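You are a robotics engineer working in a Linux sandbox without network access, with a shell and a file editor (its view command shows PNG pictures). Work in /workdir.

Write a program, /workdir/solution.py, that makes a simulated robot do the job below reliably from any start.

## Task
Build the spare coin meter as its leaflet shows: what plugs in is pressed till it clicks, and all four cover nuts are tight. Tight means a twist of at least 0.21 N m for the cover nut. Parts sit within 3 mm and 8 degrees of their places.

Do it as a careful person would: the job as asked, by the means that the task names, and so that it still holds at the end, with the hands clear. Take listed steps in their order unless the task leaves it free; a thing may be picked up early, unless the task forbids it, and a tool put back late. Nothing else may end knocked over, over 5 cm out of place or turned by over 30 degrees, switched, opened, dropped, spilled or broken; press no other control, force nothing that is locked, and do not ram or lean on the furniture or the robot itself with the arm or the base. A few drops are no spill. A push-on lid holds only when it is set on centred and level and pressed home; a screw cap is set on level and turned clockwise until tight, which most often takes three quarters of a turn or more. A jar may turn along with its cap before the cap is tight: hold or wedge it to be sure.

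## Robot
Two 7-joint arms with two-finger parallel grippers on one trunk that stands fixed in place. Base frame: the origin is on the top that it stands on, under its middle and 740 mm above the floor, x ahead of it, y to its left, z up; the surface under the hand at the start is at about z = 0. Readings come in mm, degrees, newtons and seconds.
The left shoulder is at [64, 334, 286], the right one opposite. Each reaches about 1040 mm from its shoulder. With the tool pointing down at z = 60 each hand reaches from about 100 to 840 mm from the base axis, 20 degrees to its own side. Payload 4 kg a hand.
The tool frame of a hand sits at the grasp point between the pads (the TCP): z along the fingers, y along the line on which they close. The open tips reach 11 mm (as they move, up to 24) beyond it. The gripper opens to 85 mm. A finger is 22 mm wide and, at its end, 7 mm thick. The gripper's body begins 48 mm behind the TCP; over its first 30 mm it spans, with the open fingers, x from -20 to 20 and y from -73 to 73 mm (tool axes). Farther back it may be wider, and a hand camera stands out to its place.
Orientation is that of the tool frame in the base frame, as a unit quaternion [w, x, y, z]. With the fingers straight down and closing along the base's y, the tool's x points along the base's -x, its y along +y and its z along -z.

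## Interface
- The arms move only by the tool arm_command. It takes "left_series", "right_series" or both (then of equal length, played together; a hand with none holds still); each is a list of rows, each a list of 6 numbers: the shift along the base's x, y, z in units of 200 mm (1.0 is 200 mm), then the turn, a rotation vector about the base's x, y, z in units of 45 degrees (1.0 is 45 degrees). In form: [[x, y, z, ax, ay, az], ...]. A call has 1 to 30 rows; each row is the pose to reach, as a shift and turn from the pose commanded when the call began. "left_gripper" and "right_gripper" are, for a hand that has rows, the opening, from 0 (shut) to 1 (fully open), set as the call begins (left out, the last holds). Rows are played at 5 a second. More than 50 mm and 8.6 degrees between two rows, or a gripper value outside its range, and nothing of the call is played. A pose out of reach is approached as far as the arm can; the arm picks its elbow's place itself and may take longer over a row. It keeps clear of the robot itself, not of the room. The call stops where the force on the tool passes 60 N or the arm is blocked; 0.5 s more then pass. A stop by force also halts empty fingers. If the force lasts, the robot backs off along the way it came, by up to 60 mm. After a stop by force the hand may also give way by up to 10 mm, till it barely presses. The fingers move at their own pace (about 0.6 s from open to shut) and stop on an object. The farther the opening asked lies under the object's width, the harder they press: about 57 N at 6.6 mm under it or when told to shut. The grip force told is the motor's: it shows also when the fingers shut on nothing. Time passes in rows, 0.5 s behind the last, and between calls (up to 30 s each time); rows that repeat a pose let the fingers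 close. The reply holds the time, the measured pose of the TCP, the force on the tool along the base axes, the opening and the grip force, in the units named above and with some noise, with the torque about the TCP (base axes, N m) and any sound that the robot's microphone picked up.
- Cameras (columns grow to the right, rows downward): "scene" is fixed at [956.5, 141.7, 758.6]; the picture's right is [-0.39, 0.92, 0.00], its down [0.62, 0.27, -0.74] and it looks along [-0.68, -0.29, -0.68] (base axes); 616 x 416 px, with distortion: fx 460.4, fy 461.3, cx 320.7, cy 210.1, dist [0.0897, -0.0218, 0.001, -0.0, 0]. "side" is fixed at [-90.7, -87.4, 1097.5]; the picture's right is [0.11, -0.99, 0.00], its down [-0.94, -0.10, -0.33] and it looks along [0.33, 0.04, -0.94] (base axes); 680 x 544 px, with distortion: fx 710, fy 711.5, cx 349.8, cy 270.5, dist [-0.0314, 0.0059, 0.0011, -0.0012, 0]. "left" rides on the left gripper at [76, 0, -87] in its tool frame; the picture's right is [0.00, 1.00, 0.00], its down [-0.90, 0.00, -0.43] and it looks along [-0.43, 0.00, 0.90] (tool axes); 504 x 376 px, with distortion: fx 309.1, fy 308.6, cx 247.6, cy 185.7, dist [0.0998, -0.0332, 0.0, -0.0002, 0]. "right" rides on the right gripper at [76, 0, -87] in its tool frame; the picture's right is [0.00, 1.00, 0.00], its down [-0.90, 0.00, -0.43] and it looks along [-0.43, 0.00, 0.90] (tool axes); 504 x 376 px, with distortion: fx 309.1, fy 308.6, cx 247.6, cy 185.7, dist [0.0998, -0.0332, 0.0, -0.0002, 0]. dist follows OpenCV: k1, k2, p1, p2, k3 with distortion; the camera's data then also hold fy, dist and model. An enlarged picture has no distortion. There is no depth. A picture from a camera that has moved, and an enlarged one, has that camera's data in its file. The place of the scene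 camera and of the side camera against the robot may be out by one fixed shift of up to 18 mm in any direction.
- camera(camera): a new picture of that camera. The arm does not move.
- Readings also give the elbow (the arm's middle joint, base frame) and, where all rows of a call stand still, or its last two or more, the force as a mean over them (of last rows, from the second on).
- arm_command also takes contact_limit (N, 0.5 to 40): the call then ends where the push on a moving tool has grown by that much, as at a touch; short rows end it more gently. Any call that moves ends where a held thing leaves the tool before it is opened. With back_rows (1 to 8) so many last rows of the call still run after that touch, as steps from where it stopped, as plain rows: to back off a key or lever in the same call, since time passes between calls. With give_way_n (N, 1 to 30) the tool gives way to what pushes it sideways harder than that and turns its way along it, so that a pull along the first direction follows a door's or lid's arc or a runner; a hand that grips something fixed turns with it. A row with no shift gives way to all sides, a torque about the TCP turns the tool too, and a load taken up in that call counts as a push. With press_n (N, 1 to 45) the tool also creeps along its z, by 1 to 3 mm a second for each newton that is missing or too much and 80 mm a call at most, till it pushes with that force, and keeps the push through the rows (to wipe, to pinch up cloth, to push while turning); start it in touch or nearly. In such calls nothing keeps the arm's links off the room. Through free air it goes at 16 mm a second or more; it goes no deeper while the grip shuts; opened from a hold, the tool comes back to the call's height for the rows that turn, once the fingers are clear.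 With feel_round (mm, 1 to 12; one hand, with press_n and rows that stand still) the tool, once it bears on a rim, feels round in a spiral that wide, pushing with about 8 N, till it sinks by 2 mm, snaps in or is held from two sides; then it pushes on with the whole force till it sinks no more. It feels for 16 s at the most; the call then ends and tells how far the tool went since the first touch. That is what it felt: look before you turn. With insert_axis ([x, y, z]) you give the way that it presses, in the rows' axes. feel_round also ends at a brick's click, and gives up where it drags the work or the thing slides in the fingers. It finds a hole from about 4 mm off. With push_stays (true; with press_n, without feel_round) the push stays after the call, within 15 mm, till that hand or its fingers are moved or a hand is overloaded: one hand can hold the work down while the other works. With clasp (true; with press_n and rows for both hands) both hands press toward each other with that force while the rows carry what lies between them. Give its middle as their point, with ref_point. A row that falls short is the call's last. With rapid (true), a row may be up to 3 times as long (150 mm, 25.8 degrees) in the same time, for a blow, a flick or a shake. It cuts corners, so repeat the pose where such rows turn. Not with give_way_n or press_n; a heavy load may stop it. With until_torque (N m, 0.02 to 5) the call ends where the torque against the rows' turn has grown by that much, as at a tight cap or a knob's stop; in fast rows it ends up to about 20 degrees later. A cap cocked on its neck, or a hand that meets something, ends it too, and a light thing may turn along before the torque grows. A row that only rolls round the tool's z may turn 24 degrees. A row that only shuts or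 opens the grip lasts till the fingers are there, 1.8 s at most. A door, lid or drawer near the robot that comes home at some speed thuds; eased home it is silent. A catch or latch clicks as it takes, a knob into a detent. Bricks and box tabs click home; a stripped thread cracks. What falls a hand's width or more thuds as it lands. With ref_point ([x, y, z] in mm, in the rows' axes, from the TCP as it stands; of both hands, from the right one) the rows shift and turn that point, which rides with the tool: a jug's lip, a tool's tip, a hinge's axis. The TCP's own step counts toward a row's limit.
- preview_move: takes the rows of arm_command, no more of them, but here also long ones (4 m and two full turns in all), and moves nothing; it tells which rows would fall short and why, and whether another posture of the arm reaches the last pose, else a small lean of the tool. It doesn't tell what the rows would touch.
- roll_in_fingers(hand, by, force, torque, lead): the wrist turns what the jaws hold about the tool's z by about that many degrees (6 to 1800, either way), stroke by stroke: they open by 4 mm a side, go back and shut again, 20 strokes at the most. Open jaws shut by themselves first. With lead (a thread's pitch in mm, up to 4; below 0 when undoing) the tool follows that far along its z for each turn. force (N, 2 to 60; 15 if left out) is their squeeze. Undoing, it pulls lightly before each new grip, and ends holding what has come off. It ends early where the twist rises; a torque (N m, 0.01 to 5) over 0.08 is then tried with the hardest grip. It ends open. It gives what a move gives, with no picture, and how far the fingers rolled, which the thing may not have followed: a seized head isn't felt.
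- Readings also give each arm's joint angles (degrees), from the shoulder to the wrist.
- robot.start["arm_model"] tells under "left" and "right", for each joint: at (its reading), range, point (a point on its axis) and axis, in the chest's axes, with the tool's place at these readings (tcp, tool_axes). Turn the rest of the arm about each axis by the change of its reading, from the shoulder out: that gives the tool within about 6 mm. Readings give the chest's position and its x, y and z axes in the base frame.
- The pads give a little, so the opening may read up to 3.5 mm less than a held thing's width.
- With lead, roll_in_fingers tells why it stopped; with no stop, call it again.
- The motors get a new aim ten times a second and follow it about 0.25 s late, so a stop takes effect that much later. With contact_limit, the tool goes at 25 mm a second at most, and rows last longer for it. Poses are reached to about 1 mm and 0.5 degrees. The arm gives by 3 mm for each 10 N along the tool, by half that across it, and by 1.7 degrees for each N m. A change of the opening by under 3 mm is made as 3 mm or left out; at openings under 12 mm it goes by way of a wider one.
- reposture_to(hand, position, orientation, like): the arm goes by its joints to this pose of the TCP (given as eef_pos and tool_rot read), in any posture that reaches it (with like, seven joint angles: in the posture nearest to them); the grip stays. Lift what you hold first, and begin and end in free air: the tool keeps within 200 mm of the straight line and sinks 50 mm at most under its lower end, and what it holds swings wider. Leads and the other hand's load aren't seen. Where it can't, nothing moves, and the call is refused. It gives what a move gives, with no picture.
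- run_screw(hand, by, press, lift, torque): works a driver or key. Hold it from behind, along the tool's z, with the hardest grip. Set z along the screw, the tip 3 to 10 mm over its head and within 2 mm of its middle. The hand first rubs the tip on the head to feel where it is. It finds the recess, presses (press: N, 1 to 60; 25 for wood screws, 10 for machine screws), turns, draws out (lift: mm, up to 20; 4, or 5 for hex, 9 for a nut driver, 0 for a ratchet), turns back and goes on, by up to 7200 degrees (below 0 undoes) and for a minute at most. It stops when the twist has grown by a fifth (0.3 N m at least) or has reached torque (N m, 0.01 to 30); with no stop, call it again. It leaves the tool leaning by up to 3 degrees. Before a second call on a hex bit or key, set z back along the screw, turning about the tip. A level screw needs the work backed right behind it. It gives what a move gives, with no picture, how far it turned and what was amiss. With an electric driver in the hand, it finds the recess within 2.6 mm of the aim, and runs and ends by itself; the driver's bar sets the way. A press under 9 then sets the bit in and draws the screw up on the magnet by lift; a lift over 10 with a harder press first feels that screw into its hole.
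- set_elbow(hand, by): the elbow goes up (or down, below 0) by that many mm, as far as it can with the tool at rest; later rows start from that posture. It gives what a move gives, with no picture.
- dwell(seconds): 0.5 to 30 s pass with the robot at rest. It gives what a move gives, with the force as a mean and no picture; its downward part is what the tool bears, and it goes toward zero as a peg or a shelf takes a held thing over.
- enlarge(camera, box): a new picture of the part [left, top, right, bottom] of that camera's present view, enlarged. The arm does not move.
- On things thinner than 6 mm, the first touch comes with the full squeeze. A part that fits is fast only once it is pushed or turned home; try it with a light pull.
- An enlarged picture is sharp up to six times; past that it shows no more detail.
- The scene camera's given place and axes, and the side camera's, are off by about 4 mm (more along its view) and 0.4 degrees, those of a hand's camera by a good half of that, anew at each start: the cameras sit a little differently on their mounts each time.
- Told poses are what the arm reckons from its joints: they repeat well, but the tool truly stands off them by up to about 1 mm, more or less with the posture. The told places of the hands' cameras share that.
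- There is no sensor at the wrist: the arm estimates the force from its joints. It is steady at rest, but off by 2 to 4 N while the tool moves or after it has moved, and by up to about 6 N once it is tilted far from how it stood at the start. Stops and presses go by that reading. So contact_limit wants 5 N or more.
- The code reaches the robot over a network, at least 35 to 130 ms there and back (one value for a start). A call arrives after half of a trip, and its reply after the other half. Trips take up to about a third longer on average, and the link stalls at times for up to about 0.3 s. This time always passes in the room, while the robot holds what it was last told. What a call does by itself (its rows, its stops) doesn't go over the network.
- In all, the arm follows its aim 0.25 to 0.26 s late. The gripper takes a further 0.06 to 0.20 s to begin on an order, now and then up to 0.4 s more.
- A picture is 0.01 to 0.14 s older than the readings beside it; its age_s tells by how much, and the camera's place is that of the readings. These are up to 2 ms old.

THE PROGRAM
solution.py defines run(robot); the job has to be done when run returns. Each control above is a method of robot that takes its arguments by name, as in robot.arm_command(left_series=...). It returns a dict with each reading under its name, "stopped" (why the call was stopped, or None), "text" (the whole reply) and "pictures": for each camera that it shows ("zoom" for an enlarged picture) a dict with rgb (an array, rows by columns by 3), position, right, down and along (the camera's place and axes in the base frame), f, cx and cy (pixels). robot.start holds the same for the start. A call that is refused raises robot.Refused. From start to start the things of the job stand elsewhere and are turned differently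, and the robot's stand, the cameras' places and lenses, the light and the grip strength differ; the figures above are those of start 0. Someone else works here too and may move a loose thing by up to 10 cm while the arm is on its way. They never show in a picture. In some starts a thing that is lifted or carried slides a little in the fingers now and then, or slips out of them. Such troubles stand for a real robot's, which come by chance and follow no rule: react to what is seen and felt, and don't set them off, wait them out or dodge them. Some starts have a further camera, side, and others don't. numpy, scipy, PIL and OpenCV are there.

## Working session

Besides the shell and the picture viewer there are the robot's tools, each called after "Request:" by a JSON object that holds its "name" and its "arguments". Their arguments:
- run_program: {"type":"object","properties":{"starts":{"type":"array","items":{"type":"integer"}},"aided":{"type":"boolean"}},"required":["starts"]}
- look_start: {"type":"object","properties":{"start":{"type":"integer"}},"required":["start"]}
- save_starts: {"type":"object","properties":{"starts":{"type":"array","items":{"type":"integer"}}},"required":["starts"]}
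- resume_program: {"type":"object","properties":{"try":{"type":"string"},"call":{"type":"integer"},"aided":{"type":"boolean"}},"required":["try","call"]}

Start 0 reads:
time_s: 0.0
left_eef_pos: [376.5, -16.8, 256.5]
left_tool_rot: [0.0, -0.002, 1.0, 0.0]
left_contact_force: [0.0, 0.1, 0.0]
left_moment: [-0.01, 0.0, 0.0]
left_width: 85.3
left_grasp_force: 0.1
left_joint angles: [45.2, 24.4, -3.5, 84.9, 1.6, 70.8, 131.0]
left_elbow: [186.0, 211.0, 669.1]
right_eef_pos: [443.8, -557.4, 336.1]
right_tool_rot: [0.0, 0.0, 1.0, 0.0]
right_contact_force: [-0.1, 0.0, 0.2]
right_moment: [-0.01, 0.01, -0.01]
right_width: 85.3
right_grasp_force: 0.2
right_joint angles: [-3.1, 20.9, 41.3, 79.7, -13.7, 84.4, -136.2]
right_elbow: [212.8, -345.0, 676.9]
chest position: [-0.1, -0.0, 285.7]
chest axes: [[1.0, 0.0, 0.0], [0.0, 1.0, 0.0], [0.0, 0.0, 1.0]]
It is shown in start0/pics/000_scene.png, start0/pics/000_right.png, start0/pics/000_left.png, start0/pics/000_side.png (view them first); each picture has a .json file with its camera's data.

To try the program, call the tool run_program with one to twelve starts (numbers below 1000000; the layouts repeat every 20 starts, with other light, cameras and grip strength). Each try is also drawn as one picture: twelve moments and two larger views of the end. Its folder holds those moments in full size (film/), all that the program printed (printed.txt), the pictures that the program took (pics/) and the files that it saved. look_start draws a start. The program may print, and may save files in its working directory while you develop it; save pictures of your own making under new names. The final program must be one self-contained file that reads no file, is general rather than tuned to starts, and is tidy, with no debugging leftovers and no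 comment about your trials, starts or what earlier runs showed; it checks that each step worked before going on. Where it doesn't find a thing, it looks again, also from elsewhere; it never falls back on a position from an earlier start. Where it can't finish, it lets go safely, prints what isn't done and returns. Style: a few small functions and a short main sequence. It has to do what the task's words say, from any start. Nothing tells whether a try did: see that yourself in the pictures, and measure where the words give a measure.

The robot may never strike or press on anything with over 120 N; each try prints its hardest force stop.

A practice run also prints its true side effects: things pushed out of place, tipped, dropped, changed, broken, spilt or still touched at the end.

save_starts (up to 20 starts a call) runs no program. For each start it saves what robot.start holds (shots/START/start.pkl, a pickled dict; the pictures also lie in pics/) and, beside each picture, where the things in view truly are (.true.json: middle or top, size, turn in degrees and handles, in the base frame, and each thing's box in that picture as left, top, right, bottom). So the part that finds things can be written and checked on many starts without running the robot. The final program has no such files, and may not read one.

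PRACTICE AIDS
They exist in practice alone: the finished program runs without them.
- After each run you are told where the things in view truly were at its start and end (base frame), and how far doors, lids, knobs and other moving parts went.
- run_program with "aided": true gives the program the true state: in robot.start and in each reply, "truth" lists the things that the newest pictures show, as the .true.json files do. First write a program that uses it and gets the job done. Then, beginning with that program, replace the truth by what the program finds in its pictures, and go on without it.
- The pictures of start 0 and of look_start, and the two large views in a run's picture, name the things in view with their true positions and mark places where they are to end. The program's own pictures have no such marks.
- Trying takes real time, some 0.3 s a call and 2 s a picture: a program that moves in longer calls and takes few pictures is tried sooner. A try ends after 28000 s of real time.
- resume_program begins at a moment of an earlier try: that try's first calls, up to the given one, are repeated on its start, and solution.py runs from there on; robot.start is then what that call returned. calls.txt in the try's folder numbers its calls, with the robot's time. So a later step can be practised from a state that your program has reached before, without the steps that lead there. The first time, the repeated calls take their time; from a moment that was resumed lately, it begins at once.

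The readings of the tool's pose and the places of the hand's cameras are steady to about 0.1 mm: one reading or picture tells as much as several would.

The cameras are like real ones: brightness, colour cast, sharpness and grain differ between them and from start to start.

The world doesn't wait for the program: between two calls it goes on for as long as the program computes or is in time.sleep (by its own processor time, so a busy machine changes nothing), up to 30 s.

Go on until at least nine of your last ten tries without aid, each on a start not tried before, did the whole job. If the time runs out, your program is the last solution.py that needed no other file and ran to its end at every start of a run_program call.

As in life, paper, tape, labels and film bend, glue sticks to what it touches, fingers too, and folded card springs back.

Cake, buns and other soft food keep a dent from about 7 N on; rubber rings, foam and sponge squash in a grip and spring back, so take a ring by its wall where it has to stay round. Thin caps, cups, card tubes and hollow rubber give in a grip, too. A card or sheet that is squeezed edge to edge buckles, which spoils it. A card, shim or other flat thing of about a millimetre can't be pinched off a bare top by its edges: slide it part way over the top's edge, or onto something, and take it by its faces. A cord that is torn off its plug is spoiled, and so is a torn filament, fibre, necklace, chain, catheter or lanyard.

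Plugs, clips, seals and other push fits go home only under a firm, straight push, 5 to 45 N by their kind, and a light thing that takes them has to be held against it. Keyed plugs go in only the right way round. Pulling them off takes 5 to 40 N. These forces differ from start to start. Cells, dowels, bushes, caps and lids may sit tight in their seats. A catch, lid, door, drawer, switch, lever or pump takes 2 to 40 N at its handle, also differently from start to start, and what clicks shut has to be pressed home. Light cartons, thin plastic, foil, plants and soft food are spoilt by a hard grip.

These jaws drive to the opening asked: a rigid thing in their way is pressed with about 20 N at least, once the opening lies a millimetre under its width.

```bash
cd /workdir; ls -laR . | head -50; for f in start0/pics/*.json; do echo $f; cat $f; echo; done; nproc; python3 -c "import cv2, scipy, numpy; print(cv2.__version__, scipy.__version__, numpy.__version__)"
```

```text
.:
total 16
drwxr-xr-x  4 agent agent 4096 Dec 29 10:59 .
drwxr-xr-x 22 root  root  4096 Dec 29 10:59 ..
drwxr-xr-x  2 agent agent 4096 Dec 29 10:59 pics
drwxr-xr-x  3 agent agent 4096 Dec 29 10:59 start0

./pics:
total 8
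drwxr-xr-x 2 agent agent 4096 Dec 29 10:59 .
drwxr-xr-x 4 agent agent 4096 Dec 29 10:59 ..

./start0:
total 12
drwxr-xr-x 3 agent agent 4096 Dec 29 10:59 .
drwxr-xr-x 4 agent agent 4096 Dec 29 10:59 ..
drwxr-xr-x 2 agent agent 4096 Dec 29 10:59 pics

./start0/pics:
total 1596
drwxr-xr-x 2 agent agent   4096 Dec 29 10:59 .
drwxr-xr-x 3 agent agent   4096 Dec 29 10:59 ..
-rw-r--r-- 1 agent agent    266 Jan  1  1970 000_left.json
-rw-r--r-- 1 agent agent 293597 Jan  1  1970 000_left.png
-rw-r--r-- 1 agent agent    271 Jan  1  1970 000_right.json
-rw-r--r-- 1 agent agent 289255 Jan  1  1970 000_right.png
-rw-r--r-- 1 agent agent    270 Jan  1  1970 000_scene.json
-rw-r--r-- 1 agent agent 450496 Jan  1  1970 000_scene.png
-rw-r--r-- 1 agent agent    275 Jan  1  1970 000_side.json
-rw-r--r-- 1 agent agent 569994 Jan  1  1970 000_side.png
start0/pics/000_left.json
{"position": [300.7, -16.4, 343.1], "right": [-0.0037, 1.0, 0.0007], "down": [0.9024, 0.003, 0.4308], "along": [0.4308, 0.0023, -0.9024], "f": 309.1, "cx": 247.6, "cy": 185.7, "fy": 308.6, "dist": [0.0998, -0.0332, 0.0, -0.0002, 0], "model": "radial", "age_s": 0.04}
start0/pics/000_right.json
{"position": [367.3, -556.9, 422.2], "right": [-0.0002, 1.0, -0.0006], "down": [0.9024, 0.0005, 0.4309], "along": [0.4309, -0.0005, -0.9024], "f": 309.1, "cx": 247.6, "cy": 185.7, "fy": 308.6, "dist": [0.0998, -0.0332, 0.0, -0.0002, 0], "model": "radial", "age_s": 0.045}
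start0/pics/000_scene.json
{"position": [956.5, 141.7, 758.6], "right": [-0.3924, 0.9198, 0.0], "down": [0.6219, 0.2653, -0.7368], "along": [-0.6777, -0.2891, -0.6761], "f": 460.4, "cx": 320.7, "cy": 210.1, "fy": 461.3, "dist": [0.0897, -0.0218, 0.001, -0.0, 0], "model": "radial", "age_s": 0.042}
start0/pics/000_side.json
{"position": [-90.7, -87.4, 1097.5], "right": [0.1085, -0.9941, 0.0], "down": [-0.9385, -0.1024, -0.3297], "along": [0.3278, 0.0358, -0.9441], "f": 710.0, "cx": 349.8, "cy": 270.5, "fy": 711.5, "dist": [-0.0314, 0.0059, 0.0011, -0.0012, 0], "model": "radial", "age_s": 0.028}
2
4.12.0 1.16.1 2.3.5
```

View /workdir/start0/pics/000_scene.png

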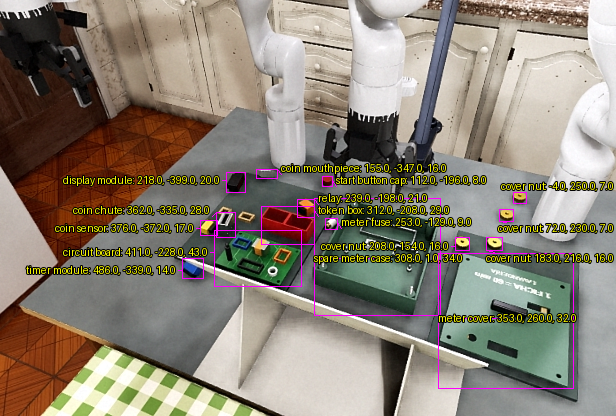

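View /workdir/start0/pics/000_side.png

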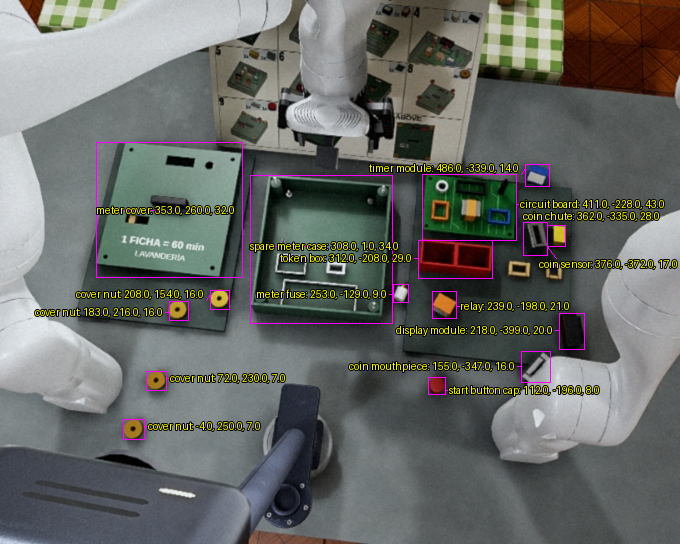

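View /workdir/start0/pics/000_left.png

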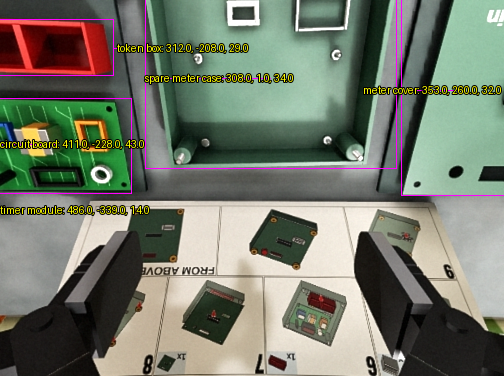

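View /workdir/start0/pics/000_right.png

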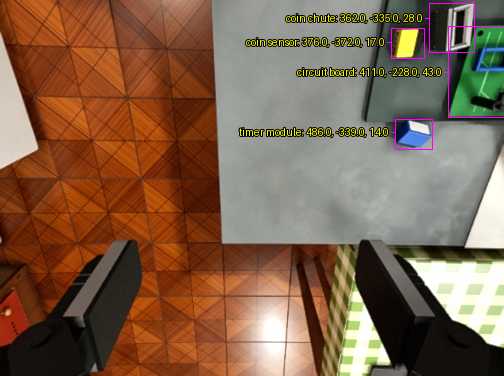

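Request:
{"name": "save_starts", "arguments": {"starts": [0,1,2,3,4,5,6,7,8,9,10,11,12,13,14,15,16,17,18,19]}}

```text
shots/0: start.pkl, pics/000_scene.true.json, pics/000_right.true.json, pics/000_left.true.json, pics/000_side.true.json
shots/1: start.pkl, pics/000_scene.true.json, pics/000_right.true.json, pics/000_left.true.json, pics/000_side.true.json
shots/2: start.pkl, pics/000_scene.true.json, pics/000_right.true.json, pics/000_left.true.json, pics/000_side.true.json
shots/3: start.pkl, pics/000_scene.true.json, pics/000_right.true.json, pics/000_left.true.json, pics/000_side.true.json
shots/4: start.pkl, pics/000_scene.true.json, pics/000_right.true.json, pics/000_left.true.json, pics/000_side.true.json
shots/5: start.pkl, pics/000_scene.true.json, pics/000_right.true.json, pics/000_left.true.json, pics/000_side.true.json
shots/6: start.pkl, pics/000_scene.true.json, pics/000_right.true.json, pics/000_left.true.json, pics/000_side.true.json
shots/7: start.pkl, pics/000_scene.true.json, pics/000_right.true.json, pics/000_left.true.json, pics/000_side.true.json
shots/8: start.pkl, pics/000_scene.true.json, pics/000_right.true.json, pics/000_left.true.json, pics/000_side.true.json
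shots/9: start.pkl, pics/000_scene.true.json, pics/000_right.true.json, pics/000_left.true.json, pics/000_side.true.json
shots/10: start.pkl, pics/000_scene.true.json, pics/000_right.true.json, pics/000_left.true.json, pics/000_side.true.json
shots/11: start.pkl, pics/000_scene.true.json, pics/000_right.true.json, pics/000_left.true.json, pics/000_side.true.json
shots/12: start.pkl, pics/000_scene.true.json, pics/000_right.true.json, pics/000_left.true.json, pics/000_side.true.json
shots/13: start.pkl, pics/000_scene.true.json, pics/000_right.true.json, pics/000_left.true.json, pics/000_side.true.json
shots/14: start.pkl, pics/000_scene.true.json, pics/000_right.true.json, pics/000_left.true.json, pics/000_side.true.json
shots/15: start.pkl, pics/000_scene.true.json, pics/000_right.true.json, pics/000_left.true.json, pics/000_side.true.json
shots/16: start.pkl, pics/000_scene.true.json, pics/000_right.true.json, pics/000_left.true.json, pics/000_side.true.json
shots/17: start.pkl, pics/000_scene.true.json, pics/000_right.true.json, pics/000_left.true.json, pics/000_side.true.json
shots/18: start.pkl, pics/000_scene.true.json, pics/000_right.true.json, pics/000_left.true.json, pics/000_side.true.json
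shots/19: start.pkl, pics/000_scene.true.json, pics/000_right.true.json, pics/000_left.true.json, pics/000_side.true.json
```

Request:
{"name": "look_start", "arguments": {"start": 1}}

```text
time_s: 0.0
left_eef_pos: [444.4, 118.3, 262.1]
left_tool_rot: [0.0, -0.001, 1.0, 0.0]
left_contact_force: [-0.2, -0.1, 0.0]
left_moment: [0.01, -0.02, 0.03]
left_width: 85.3
left_grasp_force: 0.1
left_joint angles: [5.6, 23.7, -33.7, 89.4, 13.6, 71.1, 138.5]
left_elbow: [226.0, 320.0, 672.0]
right_eef_pos: [409.6, -208.5, 357.6]
right_tool_rot: [0.0, 0.0, 1.0, 0.0]
right_contact_force: [0.1, 0.5, 0.3]
right_moment: [-0.06, 0.02, 0.01]
right_width: 85.3
right_grasp_force: 0.0
right_joint angles: [-33.2, 20.6, -73.4, 87.2, 19.7, 86.8, 139.8]
right_elbow: [174.1, -415.8, 681.9]
chest position: [-0.1, -0.0, 285.9]
chest axes: [[1.0, 0.0004, 0.0], [-0.0004, 1.0, 0.0], [0.0, 0.0, 1.0]]
pictures: runs/002_start1/pics/000_scene.png, runs/002_start1/pics/000_right.png, runs/002_start1/pics/000_left.png, runs/002_start1/pics/000_side.png
```

```bash
cd /workdir; ls shots/0 shots/0/pics; cat shots/0/pics/000_side.true.json; echo; python3 -c "
import pickle
s=pickle.load(open('shots/0/start.pkl','rb'))
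for k,v in s.items():
    if k=='pictures':
        for c,p in v.items(): print(c,{kk:(vv if kk!='rgb' else vv.shape) for kk,vv in p.items()})
    else: print(repr(k),repr(v))
"
```

```text
shots/0:
pics
start.pkl

shots/0/pics:
000_left.json
000_left.png
000_left.true.json
000_right.json
000_right.png
000_right.true.json
000_scene.json
000_scene.png
000_scene.true.json
000_side.json
000_side.png
000_side.true.json
{"time_s": 0.0, "things": [{"name": "spare meter case", "centre": [308.0, 1.0, 34.0], "size": [200.0, 220.0, 67.0], "yaw": -89.0, "tilt": 0, "foot_top_z": [0.0, 67.0], "box": [250, 175, 392, 323]}, {"name": "circuit board", "centre": [411.0, -228.0, 43.0], "size": [150.0, 100.0, 51.0], "yaw": -90.0, "tilt": 0, "foot_top_z": [17.0, 68.0], "box": [422, 174, 516, 240]}, {"name": "coin chute", "centre": [362.0, -335.0, 28.0], "size": [40.0, 24.0, 38.0], "yaw": 13.0, "tilt": 0, "foot_top_z": [9.0, 47.0], "box": [523, 222, 547, 255]}, {"name": "token box", "centre": [312.0, -208.0, 29.0], "size": [110.0, 40.0, 40.0], "yaw": -90.0, "tilt": 0, "foot_top_z": [9.0, 49.0], "box": [418, 240, 492, 278]}, {"name": "meter cover", "centre": [353.0, 260.0, 32.0], "size": [200.0, 220.0, 22.0], "yaw": -90.0, "tilt": 0, "foot_top_z": [21.0, 43.0], "box": [96, 142, 242, 277]}, {"name": "relay", "centre": [239.0, -198.0, 21.0], "size": [24.0, 30.0, 30.0], "yaw": -23.0, "tilt": 90, "foot_top_z": [9.0, 33.0], "box": [432, 291, 456, 318]}, {"name": "timer module", "centre": [486.0, -339.0, 14.0], "size": [32.0, 22.0, 30.0], "yaw": -104.0, "tilt": 58, "foot_top_z": [-3.0, 31.0], "box": [525, 164, 549, 186]}, {"name": "display module", "centre": [218.0, -399.0, 20.0], "size": [52.0, 22.0, 30.0], "yaw": -170.0, "tilt": 90, "foot_top_z": [9.0, 31.0], "box": [559, 313, 584, 349]}, {"name":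 "meter fuse", "centre": [253.0, -129.0, 9.0], "size": [18.0, 18.0, 27.0], "yaw": 72.0, "tilt": 90, "foot_top_z": [-3.0, 21.0], "box": [393, 284, 408, 302]}, {"name": "coin sensor", "centre": [376.0, -372.0, 17.0], "size": [28.0, 16.0, 28.0], "yaw": 1.0, "tilt": 90, "foot_top_z": [9.0, 25.0], "box": [547, 225, 565, 246]}, {"name": "cover nut", "centre": [-4.0, 250.0, 7.0], "size": [28.0, 27.0, 14.0], "yaw": -128.0, "tilt": 0, "foot_top_z": [0.0, 14.0], "box": [123, 419, 144, 439]}, {"name": "cover nut", "centre": [72.0, 230.0, 7.0], "size": [28.0, 27.0, 14.0], "yaw": 3.0, "tilt": 0, "foot_top_z": [0.0, 14.0], "box": [146, 371, 166, 390]}, {"name": "cover nut", "centre": [183.0, 216.0, 16.0], "size": [28.0, 27.0, 14.0], "yaw": -137.0, "tilt": 0, "foot_top_z": [9.0, 23.0], "box": [169, 301, 188, 320]}, {"name": "cover nut", "centre": [208.0, 154.0, 16.0], "size": [28.0, 27.0, 14.0], "yaw": -136.0, "tilt": 0, "foot_top_z": [9.0, 23.0], "box": [210, 290, 229, 309]}, {"name": "start button cap", "centre": [112.0, -196.0, 8.0], "size": [24.0, 24.0, 15.0], "yaw": -55.0, "tilt": 0, "foot_top_z": [0.0, 15.0], "box": [428, 377, 445, 394]}, {"name": "coin mouthpiece", "centre": [155.0, -347.0, 16.0], "size": [48.0, 22.0, 17.0], "yaw": -36.0, "tilt": 30, "foot_top_z": [-4.0, 37.0], "box": [521, 351, 550, 382]}]}
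'stopped' None
'text' 'time_s: 0.0\nleft_eef_pos: [376.5, -16.8, 256.5]\nleft_tool_rot: [0.0, -0.002, 1.0, 0.0]\nleft_contact_force: [0.0, 0.1, 0.0]\nleft_moment: [-0.01, 0.0, 0.0]\nleft_width: 85.3\nleft_grasp_force: 0.1\nleft_joint angles: [45.2, 24.4, -3.5, 84.9, 1.6, 70.8, 131.0]\nleft_elbow: [186.0, 211.0, 669.1]\nright_eef_pos: [443.8, -557.4, 336.1]\nright_tool_rot: [0.0, 0.0, 1.0, 0.0]\nright_contact_force: [-0.1, 0.0, 0.2]\nright_moment: [-0.01, 0.01, -0.01]\nright_width: 85.3\nright_grasp_force: 0.2\nright_joint angles: [-3.1, 20.9, 41.3, 79.7, -13.7, 84.4, -136.2]\nright_elbow: [212.8, -345.0, 676.9]\nchest position: [-0.1, -0.0, 285.7]\nchest axes: [[1.0, 0.0, 0.0], [0.0, 1.0, 0.0], [0.0, 0.0, 1.0]]'
'time_s' 0.0
'left_eef_pos' [376.5, -16.8, 256.5]
'left_tool_rot' [0.0, -0.002, 1.0, 0.0]
'left_contact_force' [0.0, 0.1, 0.0]
'left_moment' [-0.01, 0.0, 0.0]
'left_width' 85.3
'left_grasp_force' 0.1
'left_joint angles' [45.2, 24.4, -3.5, 84.9, 1.6, 70.8, 131.0]
'left_elbow' [186.0, 211.0, 669.1]
'right_eef_pos' [443.8, -557.4, 336.1]
'right_tool_rot' [0.0, 0.0, 1.0, 0.0]
'right_contact_force' [-0.1, 0.0, 0.2]
'right_moment' [-0.01, 0.01, -0.01]
'right_width' 85.3
'right_grasp_force' 0.2
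'right_joint angles' [-3.1, 20.9, 41.3, 79.7, -13.7, 84.4, -136.2]
'right_elbow' [212.8, -345.0, 676.9]
'chest position' [-0.1, -0.0, 285.7]
'chest axes' [[1.0, 0.0, 0.0], [0.0, 1.0, 0.0], [0.0, 0.0, 1.0]]
scene {'position': array([956.5, 141.7, 758.6]), 'right': array([-0.3924,  0.9198,  0.    ]), 'down': array([ 0.6219,  0.2653, -0.7368]), 'along': array([-0.6777, -0.2891, -0.6761]), 'f': 460.4, 'cx': 320.7, 'cy': 210.1, 'fy': 461.3, 'dist': array([ 0.0897, -0.0218,  0.001 , -0.    ,  0.    ]), 'model': 'radial', 'age_s': 0.042, 'rgb': (416, 616, 3)}
right {'position': array([ 367.3, -556.9,  422.2]), 'right': array([-2.e-04,  1.e+00, -6.e-04]), 'down': array([9.024e-01, 5.000e-04, 4.309e-01]), 'along': array([ 4.309e-01, -5.000e-04, -9.024e-01]), 'f': 309.1, 'cx': 247.6, 'cy': 185.7, 'fy': 308.6, 'dist': array([ 0.0998, -0.0332,  0.    , -0.0002,  0.    ]), 'model': 'radial', 'age_s': 0.045, 'rgb': (376, 504, 3)}
left {'position': array([300.7, -16.4, 343.1]), 'right': array([-3.7e-03,  1.0e+00,  7.0e-04]), 'down': array([0.9024, 0.003 , 0.4308]), 'along': array([ 0.4308,  0.0023, -0.9024]), 'f': 309.1, 'cx': 247.6, 'cy': 185.7, 'fy': 308.6, 'dist': array([ 0.0998, -0.0332,  0.    , -0.0002,  0.    ]), 'model': 'radial', 'age_s': 0.04, 'rgb': (376, 504, 3)}
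side {'position': array([ -90.7,  -87.4, 1097.5]), 'right': array([ 0.1085, -0.9941,  0.    ]), 'down': array([-0.9385, -0.1024, -0.3297]), 'along': array([ 0.3278,  0.0358, -0.9441]), 'f': 710.0, 'cx': 349.8, 'cy': 270.5, 'fy': 711.5, 'dist': array([-0.0314,  0.0059,  0.0011, -0.0012,  0.    ]), 'model': 'radial', 'age_s': 0.028, 'rgb': (544, 680, 3)}
'arm_model' {'left': {'at': [45.17, 24.35, -3.48, 84.89, 1.57, 70.81, 130.99], 'range': [[-175.0, 175.0], [-126.0, 126.0], [-175.0, 175.0], [2.0, 145.0], [-175.0, 175.0], [-117.0, 117.0], [-175.0, 175.0]], 'point': [[60.0, 330.0, -128.3], [63.8, 333.8, 0.0], [129.5, 276.8, 191.7], [185.9, 211.0, 383.5], [310.7, 58.6, 315.1], [376.4, -16.9, 280.3], [376.4, -16.9, 112.9]], 'axis': [[0.0, 0.0, -1.0], [0.7092, 0.705, 0.0], [0.2907, -0.2924, 0.911], [0.7469, 0.6645, -0.025], [0.6216, -0.711, -0.3288], [0.7531, 0.658, 0.0009], [0.0006, 0.0007, -1.0]], 'slides': [False, False, False, False, False, False, False], 'tcp': [376.5, -16.8, -29.2], 'tool_axes': [[-1.0, -0.0027, -0.0006], [-0.0027, 1.0, 0.0007], [0.0006, 0.0007, -1.0]]}, 'right': {'at': [-3.12, 20.89, 41.29, 79.69, -13.67, 84.41, -136.19], 'range': [[-175.0, 175.0], [-126.0, 126.0], [-175.0, 175.0], [2.0, 145.0], [-175.0, 175.0], [-117.0, 117.0], [-175.0, 175.0]], 'point': [[60.0, -330.0, -128.3], [59.7, -335.4, 0.0], [134.3, -345.8, 196.6], [213.3, -345.3, 391.6], [367.2, -484.5, 370.1], [443.4, -557.4, 359.9], [443.6, -557.4, 192.4]], 'axis': [[0.0, 0.0, 1.0], [0.0545, 0.9985, 0.0], [-0.356, 0.0194, -0.9343], [0.6566, 0.7166, -0.2353], [-0.718, 0.6894, 0.0963], [0.6926, 0.7213, -0.0001], [-0.0008, 0.0008, 1.0]], 'slides': [False, False, False, False, False, False, False], 'tcp': [443.7, -557.5, 50.4], 'tool_axes': [[-1.0, 0.0005, -0.0008], [0.0005, 1.0, -0.0008], [0.0008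, -0.0008, -1.0]]}}
```

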